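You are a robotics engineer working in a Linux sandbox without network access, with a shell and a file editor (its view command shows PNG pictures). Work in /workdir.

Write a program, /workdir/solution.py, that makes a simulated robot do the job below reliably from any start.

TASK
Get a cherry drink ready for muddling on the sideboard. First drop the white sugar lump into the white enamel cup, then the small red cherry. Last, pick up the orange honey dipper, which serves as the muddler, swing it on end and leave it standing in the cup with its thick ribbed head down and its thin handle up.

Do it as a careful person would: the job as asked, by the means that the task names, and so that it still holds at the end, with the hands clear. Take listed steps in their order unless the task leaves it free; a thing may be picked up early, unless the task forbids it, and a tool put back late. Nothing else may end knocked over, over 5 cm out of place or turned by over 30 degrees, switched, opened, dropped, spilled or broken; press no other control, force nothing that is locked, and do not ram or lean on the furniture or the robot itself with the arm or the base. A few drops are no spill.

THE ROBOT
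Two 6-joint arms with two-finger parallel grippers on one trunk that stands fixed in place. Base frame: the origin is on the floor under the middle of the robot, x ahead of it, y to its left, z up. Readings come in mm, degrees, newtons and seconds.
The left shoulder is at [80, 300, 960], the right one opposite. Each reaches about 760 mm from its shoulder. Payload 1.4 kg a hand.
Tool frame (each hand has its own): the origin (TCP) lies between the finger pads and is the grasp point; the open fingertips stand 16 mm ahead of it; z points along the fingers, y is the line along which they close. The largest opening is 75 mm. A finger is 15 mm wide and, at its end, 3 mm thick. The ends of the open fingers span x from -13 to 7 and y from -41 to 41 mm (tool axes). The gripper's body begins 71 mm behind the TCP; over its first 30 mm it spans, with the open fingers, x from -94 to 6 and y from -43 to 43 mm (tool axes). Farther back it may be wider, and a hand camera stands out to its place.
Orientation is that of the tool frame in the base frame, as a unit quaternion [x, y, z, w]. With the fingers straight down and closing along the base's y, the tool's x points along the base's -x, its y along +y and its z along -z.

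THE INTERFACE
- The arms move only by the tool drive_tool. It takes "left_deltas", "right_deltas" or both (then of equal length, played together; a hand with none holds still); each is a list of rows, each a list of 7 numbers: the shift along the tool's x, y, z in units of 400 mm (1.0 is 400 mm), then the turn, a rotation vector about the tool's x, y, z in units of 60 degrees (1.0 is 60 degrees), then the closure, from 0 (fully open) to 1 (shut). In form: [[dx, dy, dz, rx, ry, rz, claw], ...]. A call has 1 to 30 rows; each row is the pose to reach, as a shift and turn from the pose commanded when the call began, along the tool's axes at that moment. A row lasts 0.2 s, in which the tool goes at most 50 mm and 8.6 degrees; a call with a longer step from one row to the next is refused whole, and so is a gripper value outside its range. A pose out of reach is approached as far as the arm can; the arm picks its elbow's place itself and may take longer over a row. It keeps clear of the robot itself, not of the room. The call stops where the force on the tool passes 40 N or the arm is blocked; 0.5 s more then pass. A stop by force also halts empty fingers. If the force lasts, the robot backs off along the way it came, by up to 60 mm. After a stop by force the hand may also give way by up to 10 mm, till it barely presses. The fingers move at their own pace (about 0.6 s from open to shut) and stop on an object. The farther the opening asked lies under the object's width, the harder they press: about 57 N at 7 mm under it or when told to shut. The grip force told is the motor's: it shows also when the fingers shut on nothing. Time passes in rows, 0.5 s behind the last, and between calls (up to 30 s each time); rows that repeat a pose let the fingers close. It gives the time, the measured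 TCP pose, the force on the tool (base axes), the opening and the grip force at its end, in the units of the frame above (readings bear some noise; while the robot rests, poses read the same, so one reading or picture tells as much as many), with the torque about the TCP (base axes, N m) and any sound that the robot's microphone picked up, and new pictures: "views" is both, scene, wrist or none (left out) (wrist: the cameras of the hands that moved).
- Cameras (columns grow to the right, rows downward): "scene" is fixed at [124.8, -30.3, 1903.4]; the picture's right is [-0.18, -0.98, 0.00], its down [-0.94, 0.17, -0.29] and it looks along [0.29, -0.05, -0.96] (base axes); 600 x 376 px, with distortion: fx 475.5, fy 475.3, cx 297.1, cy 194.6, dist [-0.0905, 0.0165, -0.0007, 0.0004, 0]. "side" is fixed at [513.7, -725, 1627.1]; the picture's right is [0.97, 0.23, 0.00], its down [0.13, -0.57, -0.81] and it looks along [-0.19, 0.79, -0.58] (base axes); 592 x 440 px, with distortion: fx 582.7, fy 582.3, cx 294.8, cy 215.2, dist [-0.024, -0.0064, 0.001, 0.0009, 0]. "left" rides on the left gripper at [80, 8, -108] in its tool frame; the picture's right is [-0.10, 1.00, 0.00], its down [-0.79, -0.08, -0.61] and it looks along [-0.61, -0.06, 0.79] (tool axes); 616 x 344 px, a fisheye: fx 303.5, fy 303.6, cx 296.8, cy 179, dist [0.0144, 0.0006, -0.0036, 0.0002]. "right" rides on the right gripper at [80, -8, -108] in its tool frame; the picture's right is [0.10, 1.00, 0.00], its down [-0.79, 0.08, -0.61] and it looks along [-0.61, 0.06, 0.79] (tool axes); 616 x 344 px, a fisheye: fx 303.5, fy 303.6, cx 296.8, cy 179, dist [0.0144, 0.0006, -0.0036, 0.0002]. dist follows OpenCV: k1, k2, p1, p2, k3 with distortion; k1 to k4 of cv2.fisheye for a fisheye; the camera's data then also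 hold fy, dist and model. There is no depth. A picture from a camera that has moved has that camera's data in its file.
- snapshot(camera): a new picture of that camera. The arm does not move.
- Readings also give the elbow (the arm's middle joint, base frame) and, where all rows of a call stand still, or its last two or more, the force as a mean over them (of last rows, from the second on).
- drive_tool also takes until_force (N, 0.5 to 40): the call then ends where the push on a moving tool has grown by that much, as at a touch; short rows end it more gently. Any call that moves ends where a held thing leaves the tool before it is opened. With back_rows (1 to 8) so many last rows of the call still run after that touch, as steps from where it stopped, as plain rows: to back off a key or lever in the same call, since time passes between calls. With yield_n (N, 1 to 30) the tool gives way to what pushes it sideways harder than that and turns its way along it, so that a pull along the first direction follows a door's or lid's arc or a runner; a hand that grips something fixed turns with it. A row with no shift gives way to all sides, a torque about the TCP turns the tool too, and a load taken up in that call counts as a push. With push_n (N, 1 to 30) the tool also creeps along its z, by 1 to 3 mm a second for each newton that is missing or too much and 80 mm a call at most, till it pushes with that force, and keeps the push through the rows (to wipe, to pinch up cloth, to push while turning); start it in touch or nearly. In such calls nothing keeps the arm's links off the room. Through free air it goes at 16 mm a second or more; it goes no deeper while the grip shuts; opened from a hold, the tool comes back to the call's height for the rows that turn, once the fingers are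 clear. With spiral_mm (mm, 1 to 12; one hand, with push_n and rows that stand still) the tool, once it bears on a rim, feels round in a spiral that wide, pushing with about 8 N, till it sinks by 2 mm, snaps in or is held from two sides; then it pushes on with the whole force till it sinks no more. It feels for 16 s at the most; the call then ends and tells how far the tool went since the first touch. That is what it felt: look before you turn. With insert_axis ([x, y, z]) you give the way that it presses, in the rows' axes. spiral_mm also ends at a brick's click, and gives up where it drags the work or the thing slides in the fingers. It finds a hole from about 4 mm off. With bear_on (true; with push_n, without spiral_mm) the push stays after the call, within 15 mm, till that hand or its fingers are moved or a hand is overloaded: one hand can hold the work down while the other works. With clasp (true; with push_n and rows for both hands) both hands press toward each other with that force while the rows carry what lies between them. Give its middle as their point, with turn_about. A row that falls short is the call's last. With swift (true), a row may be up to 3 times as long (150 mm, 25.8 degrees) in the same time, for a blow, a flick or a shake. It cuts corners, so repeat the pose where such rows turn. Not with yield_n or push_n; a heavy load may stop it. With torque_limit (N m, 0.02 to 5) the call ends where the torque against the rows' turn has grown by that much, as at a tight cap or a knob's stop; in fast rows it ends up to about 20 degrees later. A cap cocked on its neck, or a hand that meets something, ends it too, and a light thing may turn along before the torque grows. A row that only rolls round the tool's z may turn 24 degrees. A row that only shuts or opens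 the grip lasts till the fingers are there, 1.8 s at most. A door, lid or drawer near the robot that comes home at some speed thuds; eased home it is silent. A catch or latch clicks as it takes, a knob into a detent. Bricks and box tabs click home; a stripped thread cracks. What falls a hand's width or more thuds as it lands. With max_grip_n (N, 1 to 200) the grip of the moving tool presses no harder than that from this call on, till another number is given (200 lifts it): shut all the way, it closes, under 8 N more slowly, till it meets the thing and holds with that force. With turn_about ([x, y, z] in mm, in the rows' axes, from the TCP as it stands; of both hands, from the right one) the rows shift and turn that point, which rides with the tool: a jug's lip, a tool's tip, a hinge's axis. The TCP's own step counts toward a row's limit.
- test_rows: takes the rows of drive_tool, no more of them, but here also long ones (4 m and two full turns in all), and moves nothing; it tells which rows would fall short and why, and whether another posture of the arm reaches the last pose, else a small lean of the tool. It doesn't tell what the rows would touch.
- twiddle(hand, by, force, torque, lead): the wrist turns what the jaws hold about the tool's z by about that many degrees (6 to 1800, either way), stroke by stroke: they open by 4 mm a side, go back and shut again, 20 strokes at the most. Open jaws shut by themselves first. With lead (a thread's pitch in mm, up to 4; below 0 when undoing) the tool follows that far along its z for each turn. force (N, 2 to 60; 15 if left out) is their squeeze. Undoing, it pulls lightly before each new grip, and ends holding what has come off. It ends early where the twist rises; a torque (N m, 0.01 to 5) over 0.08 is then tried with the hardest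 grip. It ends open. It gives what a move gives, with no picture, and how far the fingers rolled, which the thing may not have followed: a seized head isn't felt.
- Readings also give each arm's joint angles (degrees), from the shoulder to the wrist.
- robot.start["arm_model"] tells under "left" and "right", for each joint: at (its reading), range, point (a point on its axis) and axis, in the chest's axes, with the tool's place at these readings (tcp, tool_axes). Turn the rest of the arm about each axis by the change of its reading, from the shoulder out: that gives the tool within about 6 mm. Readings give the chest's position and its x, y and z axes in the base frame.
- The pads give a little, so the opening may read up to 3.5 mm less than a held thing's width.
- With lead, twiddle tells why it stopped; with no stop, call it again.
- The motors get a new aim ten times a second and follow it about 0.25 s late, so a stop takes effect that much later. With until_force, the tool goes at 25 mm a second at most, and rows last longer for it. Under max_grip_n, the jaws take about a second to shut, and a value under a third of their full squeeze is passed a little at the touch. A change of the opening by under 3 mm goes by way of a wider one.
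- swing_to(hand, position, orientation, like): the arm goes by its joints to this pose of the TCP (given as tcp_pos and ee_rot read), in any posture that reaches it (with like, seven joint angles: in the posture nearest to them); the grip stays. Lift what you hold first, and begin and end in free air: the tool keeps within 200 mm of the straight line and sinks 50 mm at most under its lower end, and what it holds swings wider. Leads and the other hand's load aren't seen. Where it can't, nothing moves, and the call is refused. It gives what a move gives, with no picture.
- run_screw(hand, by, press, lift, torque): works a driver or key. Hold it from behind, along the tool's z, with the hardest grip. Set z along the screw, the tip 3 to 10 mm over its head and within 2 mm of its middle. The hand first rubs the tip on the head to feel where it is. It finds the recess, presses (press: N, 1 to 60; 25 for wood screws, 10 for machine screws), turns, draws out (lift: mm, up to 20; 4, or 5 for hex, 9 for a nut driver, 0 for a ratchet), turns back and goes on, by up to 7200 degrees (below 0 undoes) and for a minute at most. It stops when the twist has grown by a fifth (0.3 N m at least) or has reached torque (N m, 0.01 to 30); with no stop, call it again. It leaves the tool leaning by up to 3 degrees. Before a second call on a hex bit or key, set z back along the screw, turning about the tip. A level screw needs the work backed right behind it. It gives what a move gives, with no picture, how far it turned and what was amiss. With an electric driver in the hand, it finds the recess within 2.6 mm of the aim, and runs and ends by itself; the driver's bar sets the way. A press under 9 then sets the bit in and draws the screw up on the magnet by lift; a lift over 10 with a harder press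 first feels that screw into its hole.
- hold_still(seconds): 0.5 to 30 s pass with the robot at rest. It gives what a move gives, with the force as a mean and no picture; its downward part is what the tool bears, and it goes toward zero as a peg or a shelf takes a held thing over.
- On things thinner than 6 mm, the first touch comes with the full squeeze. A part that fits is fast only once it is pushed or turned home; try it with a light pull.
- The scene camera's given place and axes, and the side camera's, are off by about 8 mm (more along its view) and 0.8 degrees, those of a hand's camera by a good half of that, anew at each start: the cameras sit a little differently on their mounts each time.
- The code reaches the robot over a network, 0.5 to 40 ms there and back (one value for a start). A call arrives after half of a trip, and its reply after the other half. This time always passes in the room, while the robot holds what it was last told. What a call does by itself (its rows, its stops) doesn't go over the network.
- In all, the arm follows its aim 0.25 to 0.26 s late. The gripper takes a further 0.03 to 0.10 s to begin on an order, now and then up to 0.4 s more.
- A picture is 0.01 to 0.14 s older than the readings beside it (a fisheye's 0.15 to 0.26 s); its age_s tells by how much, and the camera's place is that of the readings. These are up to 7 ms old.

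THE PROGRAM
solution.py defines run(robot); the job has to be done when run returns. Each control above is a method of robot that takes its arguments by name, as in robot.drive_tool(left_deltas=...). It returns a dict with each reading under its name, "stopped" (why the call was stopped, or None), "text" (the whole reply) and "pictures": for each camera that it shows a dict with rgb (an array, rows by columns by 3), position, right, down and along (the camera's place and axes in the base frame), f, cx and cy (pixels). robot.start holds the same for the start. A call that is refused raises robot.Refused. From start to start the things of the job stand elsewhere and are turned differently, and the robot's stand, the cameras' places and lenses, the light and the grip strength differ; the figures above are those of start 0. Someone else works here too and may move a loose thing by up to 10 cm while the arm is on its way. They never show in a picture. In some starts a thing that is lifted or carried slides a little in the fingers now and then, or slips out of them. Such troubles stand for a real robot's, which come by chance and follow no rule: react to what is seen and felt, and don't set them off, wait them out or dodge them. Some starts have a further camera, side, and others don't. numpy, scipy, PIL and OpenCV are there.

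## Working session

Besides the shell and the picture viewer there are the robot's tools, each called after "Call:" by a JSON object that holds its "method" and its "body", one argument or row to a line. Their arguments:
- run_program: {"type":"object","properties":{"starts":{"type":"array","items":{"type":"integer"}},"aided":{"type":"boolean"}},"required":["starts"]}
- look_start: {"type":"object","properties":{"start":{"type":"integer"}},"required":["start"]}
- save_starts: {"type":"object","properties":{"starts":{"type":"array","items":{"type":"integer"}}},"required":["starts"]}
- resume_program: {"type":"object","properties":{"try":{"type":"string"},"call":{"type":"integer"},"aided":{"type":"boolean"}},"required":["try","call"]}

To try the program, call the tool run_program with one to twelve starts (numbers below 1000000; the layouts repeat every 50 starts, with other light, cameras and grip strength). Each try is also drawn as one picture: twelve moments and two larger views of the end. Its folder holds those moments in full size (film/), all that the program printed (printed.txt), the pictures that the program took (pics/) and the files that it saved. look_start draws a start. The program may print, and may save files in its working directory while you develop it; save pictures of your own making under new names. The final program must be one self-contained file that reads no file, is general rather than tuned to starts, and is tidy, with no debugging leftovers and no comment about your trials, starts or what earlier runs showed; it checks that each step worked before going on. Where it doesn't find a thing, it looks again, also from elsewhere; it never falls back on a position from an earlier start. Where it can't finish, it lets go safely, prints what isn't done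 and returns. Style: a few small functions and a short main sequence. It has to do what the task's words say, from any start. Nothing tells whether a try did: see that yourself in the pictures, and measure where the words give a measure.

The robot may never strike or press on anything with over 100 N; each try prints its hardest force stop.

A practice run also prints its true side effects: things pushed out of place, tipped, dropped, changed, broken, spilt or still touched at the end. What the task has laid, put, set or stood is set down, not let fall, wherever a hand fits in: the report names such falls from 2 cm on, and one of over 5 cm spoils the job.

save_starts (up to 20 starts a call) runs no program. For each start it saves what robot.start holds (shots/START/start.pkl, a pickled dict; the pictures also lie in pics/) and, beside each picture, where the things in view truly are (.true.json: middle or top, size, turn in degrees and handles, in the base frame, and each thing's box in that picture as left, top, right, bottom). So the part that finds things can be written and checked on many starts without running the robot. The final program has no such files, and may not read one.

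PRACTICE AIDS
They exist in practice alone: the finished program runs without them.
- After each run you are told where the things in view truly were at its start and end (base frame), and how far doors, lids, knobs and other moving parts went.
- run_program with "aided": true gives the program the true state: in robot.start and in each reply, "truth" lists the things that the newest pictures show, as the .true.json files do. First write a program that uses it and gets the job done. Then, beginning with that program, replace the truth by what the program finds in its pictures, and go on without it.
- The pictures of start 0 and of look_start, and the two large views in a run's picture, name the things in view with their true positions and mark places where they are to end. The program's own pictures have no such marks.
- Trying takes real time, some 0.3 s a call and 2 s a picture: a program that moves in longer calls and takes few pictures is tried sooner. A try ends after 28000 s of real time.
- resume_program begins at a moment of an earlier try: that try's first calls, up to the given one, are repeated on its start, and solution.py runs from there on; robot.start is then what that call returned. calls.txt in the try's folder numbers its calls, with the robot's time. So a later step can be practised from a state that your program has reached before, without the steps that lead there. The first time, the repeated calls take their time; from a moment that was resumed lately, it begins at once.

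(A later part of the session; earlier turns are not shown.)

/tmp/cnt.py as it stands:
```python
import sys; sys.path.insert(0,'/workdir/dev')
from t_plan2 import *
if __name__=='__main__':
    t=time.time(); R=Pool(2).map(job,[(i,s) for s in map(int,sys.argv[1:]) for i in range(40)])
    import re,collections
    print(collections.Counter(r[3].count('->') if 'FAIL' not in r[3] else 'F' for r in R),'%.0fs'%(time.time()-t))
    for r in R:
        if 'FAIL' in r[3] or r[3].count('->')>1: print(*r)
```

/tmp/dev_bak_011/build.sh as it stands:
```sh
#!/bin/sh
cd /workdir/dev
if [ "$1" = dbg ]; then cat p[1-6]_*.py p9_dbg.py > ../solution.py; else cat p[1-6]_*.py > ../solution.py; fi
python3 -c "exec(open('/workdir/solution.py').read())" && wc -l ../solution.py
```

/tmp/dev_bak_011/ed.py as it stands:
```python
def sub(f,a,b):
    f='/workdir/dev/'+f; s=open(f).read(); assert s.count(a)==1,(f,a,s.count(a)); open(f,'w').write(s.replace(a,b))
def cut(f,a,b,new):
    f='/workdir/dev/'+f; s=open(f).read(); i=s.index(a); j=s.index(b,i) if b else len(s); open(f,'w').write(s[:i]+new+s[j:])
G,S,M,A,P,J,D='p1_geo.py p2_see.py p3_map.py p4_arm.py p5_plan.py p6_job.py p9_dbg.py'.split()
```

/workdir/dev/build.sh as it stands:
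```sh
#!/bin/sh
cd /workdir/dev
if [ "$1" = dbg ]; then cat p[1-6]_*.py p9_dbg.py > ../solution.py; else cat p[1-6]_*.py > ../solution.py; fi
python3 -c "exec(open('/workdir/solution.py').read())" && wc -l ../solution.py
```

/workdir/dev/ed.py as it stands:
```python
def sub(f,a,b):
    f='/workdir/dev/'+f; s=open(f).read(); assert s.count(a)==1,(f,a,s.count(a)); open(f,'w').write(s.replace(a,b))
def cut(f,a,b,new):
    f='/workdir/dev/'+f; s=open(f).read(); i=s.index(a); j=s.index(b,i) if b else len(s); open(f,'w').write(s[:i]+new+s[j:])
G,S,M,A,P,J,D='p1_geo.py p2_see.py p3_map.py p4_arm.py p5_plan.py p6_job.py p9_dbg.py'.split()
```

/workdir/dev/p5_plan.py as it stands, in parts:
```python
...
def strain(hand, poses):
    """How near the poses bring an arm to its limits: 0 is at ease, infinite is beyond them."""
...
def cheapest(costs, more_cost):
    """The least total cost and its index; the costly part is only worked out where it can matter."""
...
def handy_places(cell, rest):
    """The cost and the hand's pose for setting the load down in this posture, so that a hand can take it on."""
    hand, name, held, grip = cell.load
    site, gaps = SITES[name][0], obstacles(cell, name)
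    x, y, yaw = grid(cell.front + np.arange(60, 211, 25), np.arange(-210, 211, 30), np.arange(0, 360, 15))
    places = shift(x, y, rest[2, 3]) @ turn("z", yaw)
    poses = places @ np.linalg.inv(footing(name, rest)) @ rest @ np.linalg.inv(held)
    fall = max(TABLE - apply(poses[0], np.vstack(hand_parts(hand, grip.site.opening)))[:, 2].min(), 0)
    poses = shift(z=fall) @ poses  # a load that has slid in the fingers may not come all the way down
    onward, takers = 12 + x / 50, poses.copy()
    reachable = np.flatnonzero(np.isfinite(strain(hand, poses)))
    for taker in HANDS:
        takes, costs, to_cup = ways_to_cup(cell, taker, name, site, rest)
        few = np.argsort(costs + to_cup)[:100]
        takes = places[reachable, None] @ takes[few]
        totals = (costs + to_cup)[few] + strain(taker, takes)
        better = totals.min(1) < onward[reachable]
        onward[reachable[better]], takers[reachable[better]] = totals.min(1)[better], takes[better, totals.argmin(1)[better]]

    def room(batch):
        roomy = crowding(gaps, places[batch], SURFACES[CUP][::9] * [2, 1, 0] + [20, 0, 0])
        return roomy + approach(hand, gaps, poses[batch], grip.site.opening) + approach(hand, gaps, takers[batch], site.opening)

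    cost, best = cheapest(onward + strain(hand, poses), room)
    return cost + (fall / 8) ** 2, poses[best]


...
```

```bash
cd /workdir; for r in 32 33 36 39; do echo == $r; grep -B1 SHORT runs/025_start$r/log.txt | cut -c1-210; done
```

```text
== 32
#78 t78 rise<recover l n3 at (646 -56 1021) err (1.6 -0.7 -19.1 0.9 1.5 -0.1) lead (-2 -1 16) el25 low 84.4 F (-6 5 -4) w 36.2 0.0  
   SHORT ["left joints allow a turn about the tool's z of: [110.0, -120.0]"] (-31 55 25 34 0 -0) (-31 53 24 34 -0 -0) [32.1, 54.3, 0.0, 39.2, 19.7, 90.3, -0.4]
--
#124 t122 rise<recover l n2 at (633 -47 1005) err (0.6 -0.1 -20.9 1.1 1.7 0.1) lead (-1 -1 13) el25 low 83.6 F (-1 0 -1) w 31.5 0.0  
   SHORT ["left joints allow a turn about the tool's z of: [120.0, -120.0]"] (-31 55 24 41 -0 -0) (-31 53 23 41 -0 -0) [31.9, 53.9, 0.0, 39.2, 26.0, 90.2, -0.4]
== 33
#209 t212 travel<stand_in l n6 at (626 -32 1088) err (-1.3 5.1 18.9 -0.3 -1.3 0.3) lead (1 -3 -8) el40 low 112.6 F (3 0 3) w 9.5 35.7  
   SHORT ["left joints allow a turn about the tool's z of: [110.0, -120.0]"] (-27 41 39 27 14 5) (-28 43 40 26 14 5) [27.1, 40.6, 0.0, 53.7, 12.6, 76.3, -2.8]
== 36
#162 t164 rise<pick_up r n6 at (611 -163 994) err (1.2 -0.0 -17.1 -0.4 1.6 -0.1) lead (-0 1 11) el29 low 82.3 F (-3 -1 -4) w 27.7 21.4  
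   SHORT ["right joints allow a turn about the tool's z of: [150.0, -90.0]"] (12 46 29 68 -13 -27) (12 45 28 69 -13 -27) [12.2, 46.1, 0.0, 42.5, 55.9, 78.6, -25.9]
--
#222 t226 lower<stand_in l n6 at (442 -173 1010) err (2.7 -2.9 22.1 -2.1 -2.2 -0.5) lead (0 2 -24) el62 low 26.5 F (-0 -1 4) w 9.5 37.5  
   SHORT ["left joints allow a turn about the tool's z of: [100.0, -130.0]"] (-38 42 62 2 59 16) (-38 42 64 3 58 17) [39.9, 41.4, 0.0, 76.2, -12.0, 31.5, -17.2]
#223 t227 relax<lower<stand_in l n1 at (441 -174 1011) err (-0.4 0.6 -16.4 1.4 1.1 0.1) lead (1 1 -8) el62 low 27.0 F (-4 3 0) w 9.5 38.2  
   SHORT ["left joints allow a turn about the tool's z of: [100.0, -130.0]"] (-38 42 62 3 59 17) (-38 41 61 2 59 16) [40.0, 41.4, 0.0, 76.1, -11.7, 31.3, -17.5]
--
#225 t231 stand_in l n7 at (450 -131 1037) err (2.5 -1.1 -16.2 1.1 1.6 0.8) lead (-1 2 8) el64 low 62.7 F (-3 -0 -3) w 50.0 0.1  
   SHORT ["left joints allow a turn about the tool's z of: [100.0, -140.0]"] (-34 36 64 10 63 19) (-34 35 63 11 63 20) [35.6, 35.9, 0.0, 77.6, -4.0, 27.9, -19.6]
== 39
#80 t81 reach<drop_in l n3 at (614 48 1008) err (1.4 -0.4 17.6 -1.0 -2.1 -0.0) lead (-0 2 -7) el25 low 102.3 F (-10 4 -4) w 27.5 0.1  
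   SHORT ["left joints allow a turn about the tool's z of: [120.0, -110.0]"] (-24 49 25 59 0 0) (-24 51 24 60 0 0) [25.2, 48.6, 0.0, 38.5, 44.1, 92.2, 2.0]
--
#116 t113 reach<drop_in l n2 at (597 55 973) err (0.1 -1.1 -16.6 0.7 1.0 -0.2) lead (2 1 10) el39 low 66.6 F (-1 -0 -2) w 21.0 13.3  
   SHORT ["left joints allow a turn about the tool's z of: [120.0, -110.0]"] (-25 44 39 53 -0 0) (-24 43 38 54 0 -0) [25.6, 43.8, 0.0, 53.3, 37.5, 92.3, 1.9]
--
#125 t120 reach<drop_in l n2 at (599 57 1007) err (2.1 -0.3 16.9 -1.1 -1.9 -0.1) lead (-0 2 -8) el37 low 101.6 F (-7 2 -3) w 31.1 0.0  
   SHORT ["left joints allow a turn about the tool's z of: [120.0, -110.0]"] (-24 42 37 54 0 0) (-24 43 38 54 0 0) [25.0, 41.8, 0.0, 51.0, 38.4, 91.7, 1.9]
--
#229 t223 lower<stand_in r n6 at (593 61 1000) err (0.1 0.8 21.8 1.5 -1.4 -0.0) lead (0 0 -7) el60 low 24.2 F (0 1 2) w 12.6 33.5  
   SHORT ["right joints allow a turn about the tool's z of: [100.0, -130.0]"] (44 45 60 -2 45 10) (44 46 61 -3 44 10) [43.0, 45.1, 0.0, 74.1, -15.4, 135.4, 10.0]
```

```bash
cd /workdir; python3 - <<'EOF'
import sys; sys.path.insert(0,'/workdir/dev')
from ed import *
sub(P,"""    cost, best = cheapest(onward + strain(hand, poses), room)
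""","""    near_edge = np.maximum(cell.front + 135 - x, 0) / 40
    cost, best = cheapest(onward + strain(hand, poses) + near_edge, room)
""")
EOF
sh dev/build.sh dbg; python3 /tmp/cnt.py -1 | cut -c1-200; python3 dev/mock.py 1,2 2>&1 | tail -3 | cut -c1-200
```

```text
1461 ../solution.py
Counter({1: 22, 0: 17, 'F': 1}) 35s
9 -1 cup [ 581. -116.] r552 l c2.4 t20 b0 e82 | r c2.6 t48 b0 e37 | FAIL no hand can get at the honey dipper |
1 OK  14s sug in r13 z944; che in r12 z965; set z903 t0; hon in r14 z895 t0 | 
2 OK  11s sug in r12 z945; che in r8 z966; hon in r14 z895 t0 | 
```

Call:
{"method": "run_program", "body": {
  "starts": [88,87,53,54,60,61,59,55,66,68,71,76],
  "aided": true
}}

```text
start 88: the program ran to its end; ended at 249 s after 257 calls; force stops 0; side effects: none; picture: runs/026_start88/film.png
truly, at the start (base frame, mm): sugar lump middle [523.0, 272.0, 896.0], turned -6.0 degrees; enamel cup middle [496.0, 26.0, 925.0], turned 144.0 degrees; cherry middle [607.0, 232.0, 900.0], turned -15.0 degrees; honey dipper middle [538.0, -95.0, 906.0], turned -117.0 degrees; boiled potato middle [486.0, -340.0, 913.0], turned 72.0 degrees; boiled potato dish middle [546.0, -340.0, 902.0], turned -90.0 degrees; boiled potato middle [546.0, -340.0, 913.0], turned 99.0 degrees; right sideboard drawer middle [538.0, -320.0, 774.0], slid to 0.0 (shut 0.0, open 256.0); left sideboard drawer middle [538.0, 220.0, 774.0], slid to 0.0 (shut 0.0, open 256.0); boiled potato middle [606.0, -340.0, 913.0], turned 81.0 degrees; ricer saucer middle [563.0, -490.0, 910.0], turned -90.0 degrees; potato ricer middle [579.0, -490.0, 983.0], turned -90.0 degrees
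truly, at the end (base frame, mm): sugar lump middle [507.0, 21.0, 900.0], turned -30.0 degrees; enamel cup middle [502.0, 24.0, 925.0], turned 144.0 degrees; cherry middle [485.0, 30.0, 904.0], turned 169.0 degrees; honey dipper middle [513.0, 23.0, 956.0], turned -7.0 degrees; boiled potato middle [486.0, -340.0, 913.0], turned 72.0 degrees; boiled potato middle [546.0, -340.0, 913.0], turned 99.0 degrees; boiled potato dish middle [546.0, -340.0, 902.0], turned -90.0 degrees; left sideboard drawer middle [538.0, 220.0, 774.0], slid to 0.0 (shut 0.0, open 256.0); boiled potato middle [606.0, -340.0, 913.0], turned 81.0 degrees; right sideboard drawer middle [538.0, -320.0, 774.0], slid to 0.0 (shut 0.0, open 256.0); ricer saucer middle [563.0, -490.0, 910.0], turned -90.0 degrees; potato ricer middle [579.0, -490.0, 983.0], turned -90.0 degrees
truly, parts that move: right sideboard drawer slides from 0 (shut) to 256 (open) mm: 0 at the start, 0 to 0 on the way, 0 at the end; left sideboard drawer slides from 0 (shut) to 256 (open) mm: 0 at the start, 0 to 0 on the way, 0 at the end; bay leaf drawer slides from 0 (shut) to 98 (open) mm: 0 at the start, 0 to 0 on the way, 0 at the end; potato ricer lever turns from 0 (shut) to 98 (open) degrees: 98 at the start, 98 to 98 on the way, 98 at the end; vanilla drawer slides from 0 (shut) to 98 (open) mm: 0 at the start, 0 to 0 on the way, 0 at the end; star anise drawer slides from 0 (shut) to 98 (open) mm: 0 at the start, 0 to 0 on the way, 0 at the end; nutmeg drawer slides from 0 (shut) to 98 (open) mm: 0 at the start, 0 to 0 on the way, 0 at the end; cinnamon drawer slides from 0 (shut) to 98 (open) mm: 0 at the start, 0 to 0 on the way, 0 at the end
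Trying again: the fingers missed the honey dipper.

start 87: the program ran to its end; ended at 233 s after 239 calls; force stops 0; side effects: none; picture: runs/026_start87/film.png
truly, at the start (base frame, mm): sugar lump middle [570.0, 67.0, 896.0], turned -116.0 degrees; enamel cup middle [567.0, -33.0, 925.0], turned -98.0 degrees; cherry middle [650.0, 203.0, 900.0], turned 128.0 degrees; honey dipper middle [511.0, -149.0, 906.0], turned -124.0 degrees; boiled potato middle [436.0, -390.0, 913.0], turned 72.0 degrees; boiled potato dish middle [496.0, -390.0, 902.0], turned -90.0 degrees; boiled potato middle [496.0, -390.0, 913.0], turned 99.0 degrees; right sideboard drawer middle [488.0, -370.0, 774.0], slid to 0.0 (shut 0.0, open 256.0); left sideboard drawer middle [488.0, 170.0, 774.0], slid to 0.0 (shut 0.0, open 256.0); boiled potato middle [556.0, -390.0, 913.0], turned 81.0 degrees; ricer saucer middle [513.0, -540.0, 910.0], turned -90.0 degrees; potato ricer middle [529.0, -540.0, 983.0], turned -90.0 degrees
truly, at the end (base frame, mm): sugar lump middle [571.0, -20.0, 900.0], turned -149.0 degrees; enamel cup middle [569.0, -28.0, 925.0], turned -101.0 degrees; cherry middle [577.0, -46.0, 905.0], turned 3.0 degrees; honey dipper middle [570.0, -19.0, 956.0], turned 180.0 degrees; boiled potato middle [436.0, -390.0, 913.0], turned 72.0 degrees; boiled potato middle [496.0, -390.0, 913.0], turned 99.0 degrees; boiled potato dish middle [496.0, -390.0, 902.0], turned -90.0 degrees; boiled potato middle [556.0, -390.0, 913.0], turned 81.0 degrees; left sideboard drawer middle [488.0, 170.0, 774.0], slid to 0.0 (shut 0.0, open 256.0); right sideboard drawer middle [488.0, -370.0, 774.0], slid to 0.0 (shut 0.0, open 256.0); ricer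 saucer middle [513.0, -540.0, 910.0], turned -90.0 degrees; potato ricer middle [529.0, -540.0, 983.0], turned -90.0 degrees
truly, parts that move: right sideboard drawer slides from 0 (shut) to 256 (open) mm: 0 at the start, 0 to 0 on the way, 0 at the end; left sideboard drawer slides from 0 (shut) to 256 (open) mm: 0 at the start, 0 to 0 on the way, 0 at the end; potato ricer lever turns from 0 (shut) to 98 (open) degrees: 98 at the start, 98 to 98 on the way, 98 at the end; bay leaf drawer slides from 0 (shut) to 98 (open) mm: 0 at the start, 0 to 0 on the way, 0 at the end; star anise drawer slides from 0 (shut) to 98 (open) mm: 0 at the start, 0 to 0 on the way, 0 at the end; cinnamon drawer slides from 0 (shut) to 98 (open) mm: 0 at the start, 0 to 0 on the way, 0 at the end; vanilla drawer slides from 0 (shut) to 98 (open) mm: 0 at the start, 0 to 0 on the way, 0 at the end; nutmeg drawer slides from 0 (shut) to 98 (open) mm: 0 at the start, 0 to 0 on the way, 0 at the end
Trying again: the place for the honey dipper will not do after all.

start 53: the program ran to its end; ended at 192 s after 195 calls; force stops 0; side effects: none; picture: runs/026_start53/film.png
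truly, at the start (base frame, mm): sugar lump middle [385.0, 140.0, 896.0], turned 50.0 degrees; enamel cup middle [445.0, 40.0, 925.0], turned 7.0 degrees; cherry middle [532.0, 119.0, 900.0], turned 45.0 degrees; honey dipper middle [454.0, -194.0, 906.0], turned 80.0 degrees; boiled potato middle [436.0, -340.0, 913.0], turned 72.0 degrees; boiled potato dish middle [496.0, -340.0, 902.0], turned -90.0 degrees; boiled potato middle [496.0, -340.0, 913.0], turned 99.0 degrees; right sideboard drawer middle [488.0, -320.0, 774.0], slid to 0.0 (shut 0.0, open 256.0); left sideboard drawer middle [488.0, 220.0, 774.0], slid to 0.0 (shut 0.0, open 256.0); boiled potato middle [556.0, -340.0, 913.0], turned 81.0 degrees; ricer saucer middle [513.0, -490.0, 910.0], turned -90.0 degrees; potato ricer middle [529.0, -490.0, 983.0], turned -90.0 degrees
truly, at the end (base frame, mm): sugar lump middle [454.0, 30.0, 900.0], turned 30.0 degrees; enamel cup middle [446.0, 39.0, 925.0], turned 8.0 degrees; cherry middle [441.0, 58.0, 904.0], turned 4.0 degrees; honey dipper middle [450.0, 29.0, 956.0], turned -156.0 degrees; boiled potato middle [436.0, -340.0, 913.0], turned 72.0 degrees; boiled potato middle [496.0, -340.0, 913.0], turned 99.0 degrees; boiled potato dish middle [496.0, -340.0, 902.0], turned -90.0 degrees; boiled potato middle [556.0, -340.0, 913.0], turned 81.0 degrees; left sideboard drawer middle [488.0, 220.0, 774.0], slid to 0.0 (shut 0.0, open 256.0); right sideboard drawer middle [488.0, -320.0, 774.0], slid to 0.0 (shut 0.0, open 256.0); ricer saucer middle [513.0, -490.0, 910.0], turned -90.0 degrees; potato ricer middle [529.0, -490.0, 983.0], turned -90.0 degrees
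truly, parts that move: right sideboard drawer slides from 0 (shut) to 256 (open) mm: 0 at the start, 0 to 0 on the way, 0 at the end; left sideboard drawer slides from 0 (shut) to 256 (open) mm: 0 at the start, 0 to 0 on the way, 0 at the end; potato ricer lever turns from 0 (shut) to 98 (open) degrees: 98 at the start, 98 to 98 on the way, 98 at the end; bay leaf drawer slides from 0 (shut) to 98 (open) mm: 0 at the start, 0 to 0 on the way, 0 at the end; nutmeg drawer slides from 0 (shut) to 98 (open) mm: 0 at the start, 0 to 0 on the way, 0 at the end; vanilla drawer slides from 0 (shut) to 98 (open) mm: 0 at the start, 0 to 0 on the way, 0 at the end; star anise drawer slides from 0 (shut) to 98 (open) mm: 0 at the start, 0 to 0 on the way, 0 at the end; cinnamon drawer slides from 0 (shut) to 98 (open) mm: 0 at the start, 0 to 0 on the way, 0 at the end

start 54: the program ran to its end; ended at 277 s after 282 calls; force stops 0; side effects: none; picture: runs/026_start54/film.png
truly, at the start (base frame, mm): sugar lump middle [433.0, 185.0, 896.0], turned 124.0 degrees; enamel cup middle [591.0, 80.0, 925.0], turned -114.0 degrees; cherry middle [533.0, 260.0, 900.0], turned 127.0 degrees; honey dipper middle [643.0, -32.0, 906.0], turned 8.0 degrees; boiled potato middle [436.0, -290.0, 913.0], turned 72.0 degrees; boiled potato dish middle [496.0, -290.0, 902.0], turned -90.0 degrees; boiled potato middle [496.0, -290.0, 913.0], turned 99.0 degrees; right sideboard drawer middle [488.0, -270.0, 774.0], slid to 0.0 (shut 0.0, open 256.0); left sideboard drawer middle [488.0, 270.0, 774.0], slid to 0.0 (shut 0.0, open 256.0); ricer saucer middle [513.0, -440.0, 910.0], turned -90.0 degrees; boiled potato middle [556.0, -290.0, 913.0], turned 81.0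 degrees; potato ricer middle [529.0, -440.0, 983.0], turned -90.0 degrees
truly, at the end (base frame, mm): sugar lump middle [581.0, 84.0, 900.0], turned 88.0 degrees; enamel cup middle [588.0, 83.0, 925.0], turned -112.0 degrees; cherry middle [608.0, 80.0, 904.0], turned 48.0 degrees; honey dipper middle [579.0, 84.0, 956.0], turned 167.0 degrees; boiled potato middle [436.0, -290.0, 913.0], turned 72.0 degrees; boiled potato middle [496.0, -290.0, 913.0], turned 99.0 degrees; boiled potato dish middle [496.0, -290.0, 902.0], turned -90.0 degrees; boiled potato middle [556.0, -290.0, 913.0], turned 81.0 degrees; ricer saucer middle [513.0, -440.0, 910.0], turned -90.0 degrees; left sideboard drawer middle [488.0, 270.0, 774.0], slid to 0.0 (shut 0.0, open 256.0); right sideboard drawer middle [488.0, -270.0, 774.0], slid to 0.0 (shut 0.0, open 256.0); potato ricer middle [529.0, -440.0, 983.0], turned -90.0 degrees; potato ricer lever middle [621.0, -440.0, 1211.0], turned to 98.0 degrees (shut 0.0, open 98.0)
truly, parts that move: right sideboard drawer slides from 0 (shut) to 256 (open) mm: 0 at the start, 0 to 0 on the way, 0 at the end; left sideboard drawer slides from 0 (shut) to 256 (open) mm: 0 at the start, 0 to 0 on the way, 0 at the end; potato ricer lever turns from 0 (shut) to 98 (open) degrees: 98 at the start, 98 to 98 on the way, 98 at the end; bay leaf drawer slides from 0 (shut) to 98 (open) mm: 0 at the start, 0 to 0 on the way, 0 at the end; nutmeg drawer slides from 0 (shut) to 98 (open) mm: 0 at the start, 0 to 0 on the way, 0 at the end; vanilla drawer slides from 0 (shut) to 98 (open) mm: 0 at the start, 0 to 0 on the way, 0 at the end; star anise drawer slides from 0 (shut) to 98 (open) mm: 0 at the start, 0 to 0 on the way, 0 at the end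; cinnamon drawer slides from 0 (shut) to 98 (open) mm: 0 at the start, 0 to 0 on the way, 0 at the end
Trying again: the sugar lump is not where it was.

start 60: the program ran to its end; ended at 223 s after 225 calls; force stops 0; side effects: none; picture: runs/026_start60/film.png
truly, at the start (base frame, mm): sugar lump middle [386.0, 160.0, 896.0], turned 116.0 degrees; enamel cup middle [583.0, 18.0, 925.0], turned -64.0 degrees; cherry middle [483.0, 107.0, 900.0], turned -72.0 degrees; honey dipper middle [604.0, -93.0, 906.0], turned 40.0 degrees; boiled potato dish middle [496.0, -340.0, 902.0], turned -90.0 degrees; boiled potato middle [496.0, -340.0, 913.0], turned 99.0 degrees; right sideboard drawer middle [488.0, -320.0, 774.0], slid to 0.0 (shut 0.0, open 256.0); left sideboard drawer middle [488.0, 220.0, 774.0], slid to 0.0 (shut 0.0, open 256.0); boiled potato middle [556.0, -340.0, 913.0], turned 81.0 degrees; ricer saucer middle [513.0, -490.0, 910.0], turned -90.0 degrees; potato ricer middle [529.0, -490.0, 983.0], turned -90.0 degrees
truly, at the end (base frame, mm): sugar lump middle [578.0, 31.0, 900.0], turned -35.0 degrees; enamel cup middle [582.0, 19.0, 925.0], turned -63.0 degrees; cherry middle [577.0, 3.0, 904.0], turned -103.0 degrees; honey dipper middle [598.0, 17.0, 954.0], turned -35.0 degrees; boiled potato middle [436.0, -340.0, 913.0], turned 72.0 degrees; boiled potato middle [496.0, -340.0, 913.0], turned 99.0 degrees; boiled potato dish middle [496.0, -340.0, 902.0], turned -90.0 degrees; boiled potato middle [556.0, -340.0, 913.0], turned 81.0 degrees; left sideboard drawer middle [488.0, 220.0, 774.0], slid to 0.0 (shut 0.0, open 256.0); right sideboard drawer middle [488.0, -320.0, 774.0], slid to 0.0 (shut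 0.0, open 256.0); ricer saucer middle [513.0, -490.0, 910.0], turned -90.0 degrees; potato ricer middle [529.0, -490.0, 983.0], turned -90.0 degrees; potato ricer lever middle [621.0, -490.0, 1211.0], turned to 98.0 degrees (shut 0.0, open 98.0)
truly, parts that move: right sideboard drawer slides from 0 (shut) to 256 (open) mm: 0 at the start, 0 to 0 on the way, 0 at the end; left sideboard drawer slides from 0 (shut) to 256 (open) mm: 0 at the start, 0 to 0 on the way, 0 at the end; potato ricer lever turns from 0 (shut) to 98 (open) degrees: 98 at the start, 98 to 98 on the way, 98 at the end; bay leaf drawer slides from 0 (shut) to 98 (open) mm: 0 at the start, 0 to 0 on the way, 0 at the end; nutmeg drawer slides from 0 (shut) to 98 (open) mm: 0 at the start, 0 to 0 on the way, 0 at the end; vanilla drawer slides from 0 (shut) to 98 (open) mm: 0 at the start, 0 to 0 on the way, 0 at the end; star anise drawer slides from 0 (shut) to 98 (open) mm: 0 at the start, 0 to 0 on the way, 0 at the end; cinnamon drawer slides from 0 (shut) to 98 (open) mm: 0 at the start, 0 to 0 on the way, 0 at the end

start 61: the program ran to its end; ended at 190 s after 195 calls; force stops 0; side effects: none; picture: runs/026_start61/film.png
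truly, at the start (base frame, mm): sugar lump middle [538.0, 40.0, 896.0], turned 59.0 degrees; enamel cup middle [518.0, -45.0, 925.0], turned 179.0 degrees; cherry middle [463.0, 167.0, 900.0], turned -10.0 degrees; honey dipper middle [538.0, -197.0, 906.0], turned -140.0 degrees; boiled potato middle [436.0, -440.0, 913.0], turned 72.0 degrees; boiled potato dish middle [496.0, -440.0, 902.0], turned -90.0 degrees; boiled potato middle [496.0, -440.0, 913.0], turned 99.0 degrees; right sideboard drawer middle [488.0, -420.0, 774.0], slid to 0.0 (shut 0.0, open 256.0); left sideboard drawer middle [488.0, 120.0, 774.0], slid to 0.0 (shut 0.0, open 256.0); boiled potato middle [556.0, -440.0, 913.0], turned 81.0 degrees; ricer saucer middle [513.0, -590.0, 910.0], turned -90.0 degrees; potato ricer middle [529.0, -590.0, 983.0], turned -90.0 degrees
truly, at the end (base frame, mm): sugar lump middle [513.0, -50.0, 900.0], turned 48.0 degrees; enamel cup middle [518.0, -45.0, 925.0], turned 179.0 degrees; cherry middle [523.0, -27.0, 902.0], turned -37.0 degrees; honey dipper middle [516.0, -54.0, 956.0], turned -112.0 degrees; boiled potato middle [436.0, -440.0, 913.0], turned 72.0 degrees; boiled potato middle [496.0, -440.0, 913.0], turned 99.0 degrees; boiled potato dish middle [496.0, -440.0, 902.0], turned -90.0 degrees; left sideboard drawer middle [488.0, 120.0, 774.0], slid to 0.0 (shut 0.0, open 256.0); boiled potato middle [556.0, -440.0, 913.0], turned 81.0 degrees; right sideboard drawer middle [488.0, -420.0, 774.0], slid to 0.0 (shut 0.0, open 256.0)
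truly, parts that move: right sideboard drawer slides from 0 (shut) to 256 (open) mm: 0 at the start, 0 to 0 on the way, 0 at the end; left sideboard drawer slides from 0 (shut) to 256 (open) mm: 0 at the start, 0 to 0 on the way, 0 at the end; bay leaf drawer slides from 0 (shut) to 98 (open) mm: 0 at the start, 0 to 0 on the way, 0 at the end; star anise drawer slides from 0 (shut) to 98 (open) mm: 0 at the start, 0 to 0 on the way, 0 at the end; cinnamon drawer slides from 0 (shut) to 98 (open) mm: 0 at the start, 0 to 0 on the way, 0 at the end; vanilla drawer slides from 0 (shut) to 98 (open) mm: 0 at the start, 0 to 0 on the way, 0 at the end; potato ricer lever turns from 0 (shut) to 98 (open) degrees: 98 at the start, 98 to 98 on the way, 98 at the end; nutmeg drawer slides from 0 (shut) to 98 (open) mm: 0 at the start, 0 to 0 on the way, 0 at the end

start 59: the program ran to its end; ended at 279 s after 272 calls; force stops 0; side effects: none; picture: runs/026_start59/film.png
truly, at the start (base frame, mm): sugar lump middle [449.0, 235.0, 896.0], turned -150.0 degrees; enamel cup middle [581.0, -116.0, 925.0], turned 113.0 degrees; cherry middle [573.0, 86.0, 900.0], turned 37.0 degrees; honey dipper middle [719.0, -88.0, 906.0], turned -25.0 degrees; boiled potato middle [486.0, -340.0, 913.0], turned 72.0 degrees; boiled potato dish middle [546.0, -340.0, 902.0], turned -90.0 degrees; boiled potato middle [546.0, -340.0, 913.0], turned 99.0 degrees; right sideboard drawer middle [538.0, -320.0, 774.0], slid to 0.0 (shut 0.0, open 256.0); left sideboard drawer middle [538.0, 220.0, 774.0], slid to 0.0 (shut 0.0, open 256.0); boiled potato middle [606.0, -340.0, 913.0], turned 81.0 degrees; ricer saucer middle [563.0, -490.0, 910.0], turned -90.0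 degrees; potato ricer middle [579.0, -490.0, 983.0], turned -90.0 degrees
truly, at the end (base frame, mm): sugar lump middle [552.0, -151.0, 900.0], turned 118.0 degrees; enamel cup middle [552.0, -144.0, 925.0], turned 110.0 degrees; cherry middle [551.0, -127.0, 904.0], turned 80.0 degrees; honey dipper middle [555.0, -154.0, 956.0], turned -56.0 degrees; boiled potato middle [486.0, -340.0, 913.0], turned 72.0 degrees; boiled potato middle [546.0, -340.0, 913.0], turned 99.0 degrees; boiled potato dish middle [546.0, -340.0, 902.0], turned -90.0 degrees; boiled potato middle [606.0, -340.0, 913.0], turned 81.0 degrees; right sideboard drawer middle [538.0, -320.0, 774.0], slid to 0.0 (shut 0.0, open 256.0); ricer saucer middle [563.0, -490.0, 910.0], turned -90.0 degrees; left sideboard drawer middle [538.0, 220.0, 774.0], slid to 0.0 (shut 0.0, open 256.0); potato ricer middle [579.0, -490.0, 983.0], turned -90.0 degrees
truly, parts that move: right sideboard drawer slides from 0 (shut) to 256 (open) mm: 0 at the start, 0 to 0 on the way, 0 at the end; left sideboard drawer slides from 0 (shut) to 256 (open) mm: 0 at the start, 0 to 0 on the way, 0 at the end; bay leaf drawer slides from 0 (shut) to 98 (open) mm: 0 at the start, 0 to 0 on the way, 0 at the end; potato ricer lever turns from 0 (shut) to 98 (open) degrees: 98 at the start, 98 to 98 on the way, 98 at the end; vanilla drawer slides from 0 (shut) to 98 (open) mm: 0 at the start, 0 to 0 on the way, 0 at the end; star anise drawer slides from 0 (shut) to 98 (open) mm: 0 at the start, 0 to 0 on the way, 0 at the end; nutmeg drawer slides from 0 (shut) to 98 (open) mm: 0 at the start, 0 to 0 on the way, 0 at the end; cinnamon drawer slides from 0 (shut) to 98 (open) mm: 0 at the start, 0 to 0 on the way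, 0 at the end
Trying again: the sugar lump is not where it was.

start 55: the program ran to its end; ended at 259 s after 256 calls; force stops 0; side effects: none; picture: runs/026_start55/film.png
truly, at the start (base frame, mm): sugar lump middle [455.0, 146.0, 896.0], turned -40.0 degrees; enamel cup middle [636.0, 47.0, 925.0], turned -37.0 degrees; cherry middle [488.0, 237.0, 900.0], turned -175.0 degrees; honey dipper middle [501.0, 23.0, 906.0], turned 130.0 degrees; boiled potato middle [486.0, -340.0, 913.0], turned 72.0 degrees; boiled potato dish middle [546.0, -340.0, 902.0], turned -90.0 degrees; boiled potato middle [546.0, -340.0, 913.0], turned 99.0 degrees; right sideboard drawer middle [538.0, -320.0, 774.0], slid to 0.0 (shut 0.0, open 256.0); left sideboard drawer middle [538.0, 220.0, 774.0], slid to 0.0 (shut 0.0, open 256.0); boiled potato middle [606.0, -340.0, 913.0], turned 81.0 degrees; ricer saucer middle [563.0, -490.0, 910.0], turned -90.0 degrees; potato ricer middle [579.0, -490.0, 983.0], turned -90.0 degrees
truly, at the end (base frame, mm): sugar lump middle [652.0, 58.0, 900.0], turned -37.0 degrees; enamel cup middle [644.0, 48.0, 925.0], turned -38.0 degrees; cherry middle [625.0, 47.0, 903.0], turned 74.0 degrees; honey dipper middle [658.0, 44.0, 956.0], turned -38.0 degrees; boiled potato middle [486.0, -340.0, 913.0], turned 72.0 degrees; boiled potato middle [546.0, -340.0, 913.0], turned 99.0 degrees; boiled potato dish middle [546.0, -340.0, 902.0], turned -90.0 degrees; boiled potato middle [606.0, -340.0, 913.0], turned 81.0 degrees; left sideboard drawer middle [538.0, 220.0, 774.0], slid to 0.0 (shut 0.0, open 256.0); right sideboard drawer middle [538.0, -320.0, 774.0], slid to 0.0 (shut 0.0, open 256.0);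 ricer saucer middle [563.0, -490.0, 910.0], turned -90.0 degrees; potato ricer middle [579.0, -490.0, 983.0], turned -90.0 degrees
truly, parts that move: right sideboard drawer slides from 0 (shut) to 256 (open) mm: 0 at the start, 0 to 0 on the way, 0 at the end; left sideboard drawer slides from 0 (shut) to 256 (open) mm: 0 at the start, 0 to 0 on the way, 0 at the end; bay leaf drawer slides from 0 (shut) to 98 (open) mm: 0 at the start, 0 to 0 on the way, 0 at the end; potato ricer lever turns from 0 (shut) to 98 (open) degrees: 98 at the start, 98 to 98 on the way, 98 at the end; vanilla drawer slides from 0 (shut) to 98 (open) mm: 0 at the start, 0 to 0 on the way, 0 at the end; star anise drawer slides from 0 (shut) to 98 (open) mm: 0 at the start, 0 to 0 on the way, 0 at the end; nutmeg drawer slides from 0 (shut) to 98 (open) mm: 0 at the start, 0 to 0 on the way, 0 at the end; cinnamon drawer slides from 0 (shut) to 98 (open) mm: 0 at the start, 0 to 0 on the way, 0 at the end
Trying again: the honey dipper is not where it was.
Trying again: the cup is not where it was.

start 66: the program ran to its end; ended at 298 s after 297 calls; force stops 0; side effects: none; picture: runs/026_start66/film.png
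truly, at the start (base frame, mm): sugar lump middle [461.0, 152.0, 896.0], turned -125.0 degrees; enamel cup middle [454.0, -18.0, 925.0], turned -79.0 degrees; cherry middle [531.0, 34.0, 900.0], turned 99.0 degrees; honey dipper middle [663.0, -151.0, 906.0], turned 82.0 degrees; boiled potato middle [486.0, -390.0, 913.0], turned 72.0 degrees; boiled potato dish middle [546.0, -390.0, 902.0], turned -90.0 degrees; boiled potato middle [546.0, -390.0, 913.0], turned 99.0 degrees; right sideboard drawer middle [538.0, -370.0, 774.0], slid to 0.0 (shut 0.0, open 256.0); left sideboard drawer middle [538.0, 170.0, 774.0], slid to 0.0 (shut 0.0, open 256.0); boiled potato middle [606.0, -390.0, 913.0], turned 81.0 degrees; ricer saucer middle [563.0, -540.0, 910.0], turned -90.0 degrees; potato ricer middle [579.0, -540.0, 983.0], turned -90.0 degrees
truly, at the end (base frame, mm): sugar lump middle [472.0, -14.0, 900.0], turned -152.0 degrees; enamel cup middle [463.0, -12.0, 925.0], turned -80.0 degrees; cherry middle [447.0, -21.0, 903.0], turned 78.0 degrees; honey dipper middle [475.0, -12.0, 956.0], turned 28.0 degrees; boiled potato middle [486.0, -390.0, 913.0], turned 72.0 degrees; boiled potato middle [546.0, -390.0, 913.0], turned 99.0 degrees; boiled potato dish middle [546.0, -390.0, 902.0], turned -90.0 degrees; left sideboard drawer middle [538.0, 170.0, 774.0], slid to 0.0 (shut 0.0, open 256.0); boiled potato middle [606.0, -390.0, 913.0], turned 81.0 degrees; right sideboard drawer middle [538.0, -370.0, 774.0], slid to 0.0 (shut 0.0, open 256.0)
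truly, parts that move: right sideboard drawer slides from 0 (shut) to 256 (open) mm: 0 at the start, 0 to 0 on the way, 0 at the end; left sideboard drawer slides from 0 (shut) to 256 (open) mm: 0 at the start, 0 to 0 on the way, 0 at the end; bay leaf drawer slides from 0 (shut) to 98 (open) mm: 0 at the start, 0 to 0 on the way, 0 at the end; potato ricer lever turns from 0 (shut) to 98 (open) degrees: 98 at the start, 98 to 98 on the way, 98 at the end; star anise drawer slides from 0 (shut) to 98 (open) mm: 0 at the start, 0 to 0 on the way, 0 at the end; vanilla drawer slides from 0 (shut) to 98 (open) mm: 0 at the start, 0 to 0 on the way, 0 at the end; nutmeg drawer slides from 0 (shut) to 98 (open) mm: 0 at the start, 0 to 0 on the way, 0 at the end; cinnamon drawer slides from 0 (shut) to 98 (open) mm: 0 at the start, 0 to 0 on the way, 0 at the end
Trying again: the honey dipper is not where it was.
Trying again: the honey dipper is not where it was.

start 68: the program ran to its end; ended at 281 s after 299 calls; force stops 0; side effects: none; picture: runs/026_start68/film.png
truly, at the start (base frame, mm): sugar lump middle [465.0, 85.0, 896.0], turned -175.0 degrees; enamel cup middle [617.0, 145.0, 925.0], turned 173.0 degrees; cherry middle [665.0, 221.0, 900.0], turned -153.0 degrees; honey dipper middle [674.0, -127.0, 906.0], turned 94.0 degrees; boiled potato middle [486.0, -290.0, 913.0], turned 72.0 degrees; boiled potato dish middle [546.0, -290.0, 902.0], turned -90.0 degrees; boiled potato middle [546.0, -290.0, 913.0], turned 99.0 degrees; right sideboard drawer middle [538.0, -270.0, 774.0], slid to 0.0 (shut 0.0, open 256.0); left sideboard drawer middle [538.0, 270.0, 774.0], slid to 0.0 (shut 0.0, open 256.0); ricer saucer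 middle [563.0, -440.0, 910.0], turned -90.0 degrees; boiled potato middle [606.0, -290.0, 913.0], turned 81.0 degrees; potato ricer middle [579.0, -440.0, 983.0], turned -90.0 degrees
truly, at the end (base frame, mm): sugar lump middle [636.0, 141.0, 900.0], turned -86.0 degrees; enamel cup middle [625.0, 145.0, 925.0], turned 173.0 degrees; cherry middle [643.0, 134.0, 914.0], turned -120.0 degrees; honey dipper middle [618.0, 159.0, 963.0], turned 141.0 degrees; boiled potato middle [486.0, -290.0, 913.0], turned 72.0 degrees; boiled potato middle [546.0, -290.0, 913.0], turned 99.0 degrees; boiled potato dish middle [546.0, -290.0, 902.0], turned -90.0 degrees; boiled potato middle [606.0, -290.0, 913.0], turned 81.0 degrees; left sideboard drawer middle [538.0, 270.0, 774.0], slid to 0.0 (shut 0.0, open 256.0); ricer saucer middle [563.0, -440.0, 910.0], turned -90.0 degrees; right sideboard drawer middle [538.0, -270.0, 774.0], slid to 0.0 (shut 0.0, open 256.0); potato ricer middle [579.0, -440.0, 983.0], turned -90.0 degrees
truly, parts that move: right sideboard drawer slides from 0 (shut) to 256 (open) mm: 0 at the start, 0 to 0 on the way, 0 at the end; left sideboard drawer slides from 0 (shut) to 256 (open) mm: 0 at the start, 0 to 0 on the way, 0 at the end; potato ricer lever turns from 0 (shut) to 98 (open) degrees: 98 at the start, 98 to 98 on the way, 98 at the end; bay leaf drawer slides from 0 (shut) to 98 (open) mm: 0 at the start, 0 to 0 on the way, 0 at the end; nutmeg drawer slides from 0 (shut) to 98 (open) mm: 0 at the start, 0 to 0 on the way, 0 at the end; vanilla drawer slides from 0 (shut) to 98 (open) mm: 0 at the start, 0 to 0 on the way, 0 at the end; star anise drawer slides from 0 (shut) to 98 (open) mm: 0 at the start, 0 to 0 on the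 way, 0 at the end; cinnamon drawer slides from 0 (shut) to 98 (open) mm: 0 at the start, 0 to 0 on the way, 0 at the end
Trying again: stopped in row 5 (right hand): the held thing left the tool; the commanded pose is now the measured one.
Trying again: the cup is not where it was.
Trying again: the cup is not where it was.
Trying again: the cup is not where it was.

start 71: the program ran to its end; ended at 245 s after 238 calls; force stops 0; side effects: none; picture: runs/026_start71/film.png
truly, at the start (base frame, mm): sugar lump middle [630.0, 8.0, 896.0], turned 35.0 degrees; enamel cup middle [464.0, -36.0, 925.0], turned -160.0 degrees; cherry middle [645.0, 227.0, 900.0], turned 63.0 degrees; honey dipper middle [491.0, -249.0, 906.0], turned -72.0 degrees; boiled potato middle [486.0, -390.0, 913.0], turned 72.0 degrees; boiled potato dish middle [546.0, -390.0, 902.0], turned -90.0 degrees; boiled potato middle [546.0, -390.0, 913.0], turned 99.0 degrees; right sideboard drawer middle [538.0, -370.0, 774.0], slid to 0.0 (shut 0.0, open 256.0); left sideboard drawer middle [538.0, 170.0, 774.0], slid to 0.0 (shut 0.0, open 256.0); boiled potato middle [606.0, -390.0, 913.0], turned 81.0 degrees; ricer saucer middle [563.0, -540.0, 910.0], turned -90.0 degrees; potato ricer middle [579.0, -540.0, 983.0], turned -90.0 degrees
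truly, at the end (base frame, mm): sugar lump middle [471.0, -48.0, 900.0], turned 35.0 degrees; enamel cup middle [466.0, -40.0, 925.0], turned -161.0 degrees; cherry middle [462.0, -22.0, 904.0], turned 69.0 degrees; honey dipper middle [466.0, -49.0, 956.0], turned -157.0 degrees; boiled potato middle [486.0, -390.0, 913.0], turned 72.0 degrees; boiled potato middle [546.0, -390.0, 913.0], turned 99.0 degrees; boiled potato dish middle [546.0, -390.0, 902.0], turned -90.0 degrees; left sideboard drawer middle [538.0, 170.0, 774.0], slid to 0.0 (shut 0.0, open 256.0); boiled potato middle [606.0, -390.0, 913.0], turned 81.0 degrees; right sideboard drawer middle [538.0, -370.0, 774.0], slid to 0.0 (shut 0.0, open 256.0)
truly, parts that move: right sideboard drawer slides from 0 (shut) to 256 (open) mm: 0 at the start, 0 to 0 on the way, 0 at the end; left sideboard drawer slides from 0 (shut) to 256 (open) mm: 0 at the start, 0 to 0 on the way, 0 at the end; bay leaf drawer slides from 0 (shut) to 98 (open) mm: 0 at the start, 0 to 0 on the way, 0 at the end; potato ricer lever turns from 0 (shut) to 98 (open) degrees: 98 at the start, 98 to 98 on the way, 98 at the end; star anise drawer slides from 0 (shut) to 98 (open) mm: 0 at the start, 0 to 0 on the way, 0 at the end; vanilla drawer slides from 0 (shut) to 98 (open) mm: 0 at the start, 0 to 0 on the way, 0 at the end; cinnamon drawer slides from 0 (shut) to 98 (open) mm: 0 at the start, 0 to 0 on the way, 0 at the end; nutmeg drawer slides from 0 (shut) to 98 (open) mm: 0 at the start, 0 to 0 on the way, 0 at the end

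start 76: the program ran to its end; ended at 284 s after 270 calls; force stops 0; side effects: none; picture: runs/026_start76/film.png
truly, at the start (base frame, mm): sugar lump middle [699.0, 122.0, 896.0], turned -164.0 degrees; enamel cup middle [484.0, 72.0, 925.0], turned -18.0 degrees; cherry middle [503.0, 233.0, 900.0], turned -95.0 degrees; honey dipper middle [649.0, -197.0, 906.0], turned 126.0 degrees; boiled potato middle [536.0, -340.0, 913.0], turned 72.0 degrees; boiled potato dish middle [596.0, -340.0, 902.0], turned -90.0 degrees; boiled potato middle [596.0, -340.0, 913.0], turned 99.0 degrees; right sideboard drawer middle [588.0, -320.0, 774.0], slid to 0.0 (shut 0.0, open 256.0); left sideboard drawer middle [588.0, 220.0, 774.0], slid to 0.0 (shut 0.0, open 256.0); boiled potato middle [656.0, -340.0, 913.0], turned 81.0 degrees; ricer saucer middle [613.0, -490.0, 910.0], turned -90.0 degrees; potato ricer middle [629.0, -490.0, 983.0], turned -90.0 degrees
truly, at the end (base frame, mm): sugar lump middle [555.0, 15.0, 909.0], turned -118.0 degrees; enamel cup middle [539.0, 24.0, 925.0], turned -19.0 degrees; cherry middle [528.0, 9.0, 903.0], turned 116.0 degrees; honey dipper middle [527.0, 33.0, 962.0], turned 169.0 degrees; boiled potato middle [536.0, -340.0, 913.0], turned 72.0 degrees; boiled potato middle [596.0, -340.0, 913.0], turned 99.0 degrees; boiled potato dish middle [596.0, -340.0, 902.0], turned -90.0 degrees; left sideboard drawer middle [588.0, 220.0, 774.0], slid to 0.0 (shut 0.0, open 256.0); boiled potato middle [656.0, -340.0, 913.0], turned 81.0 degrees; right sideboard drawer middle [588.0, -320.0, 774.0], slid to 0.0 (shut 0.0, open 256.0)
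truly, parts that move: right sideboard drawer slides from 0 (shut) to 256 (open) mm: 0 at the start, 0 to 0 on the way, 0 at the end; left sideboard drawer slides from 0 (shut) to 256 (open) mm: 0 at the start, 0 to 0 on the way, 0 at the end; potato ricer lever turns from 0 (shut) to 98 (open) degrees: 98 at the start, 98 to 98 on the way, 98 at the end; nutmeg drawer slides from 0 (shut) to 98 (open) mm: 0 at the start, 0 to 0 on the way, 0 at the end; bay leaf drawer slides from 0 (shut) to 98 (open) mm: 0 at the start, 0 to 0 on the way, 0 at the end; cinnamon drawer slides from 0 (shut) to 98 (open) mm: 0 at the start, 0 to 0 on the way, 0 at the end; dried chilli drawer slides from 0 (shut) to 98 (open) mm: 0 at the start, 0 to 0 on the way, 0 at the end; stock cube drawer slides from 0 (shut) to 98 (open) mm: 0 at the start, 0 to 0 on the way, 0 at the end
Trying again: stopped in row 6 (left hand): the held thing left the tool; the commanded pose is now the measured one.
Trying again: the sugar lump is not where it was.
Trying again: the sugar lump is not where it was.
```

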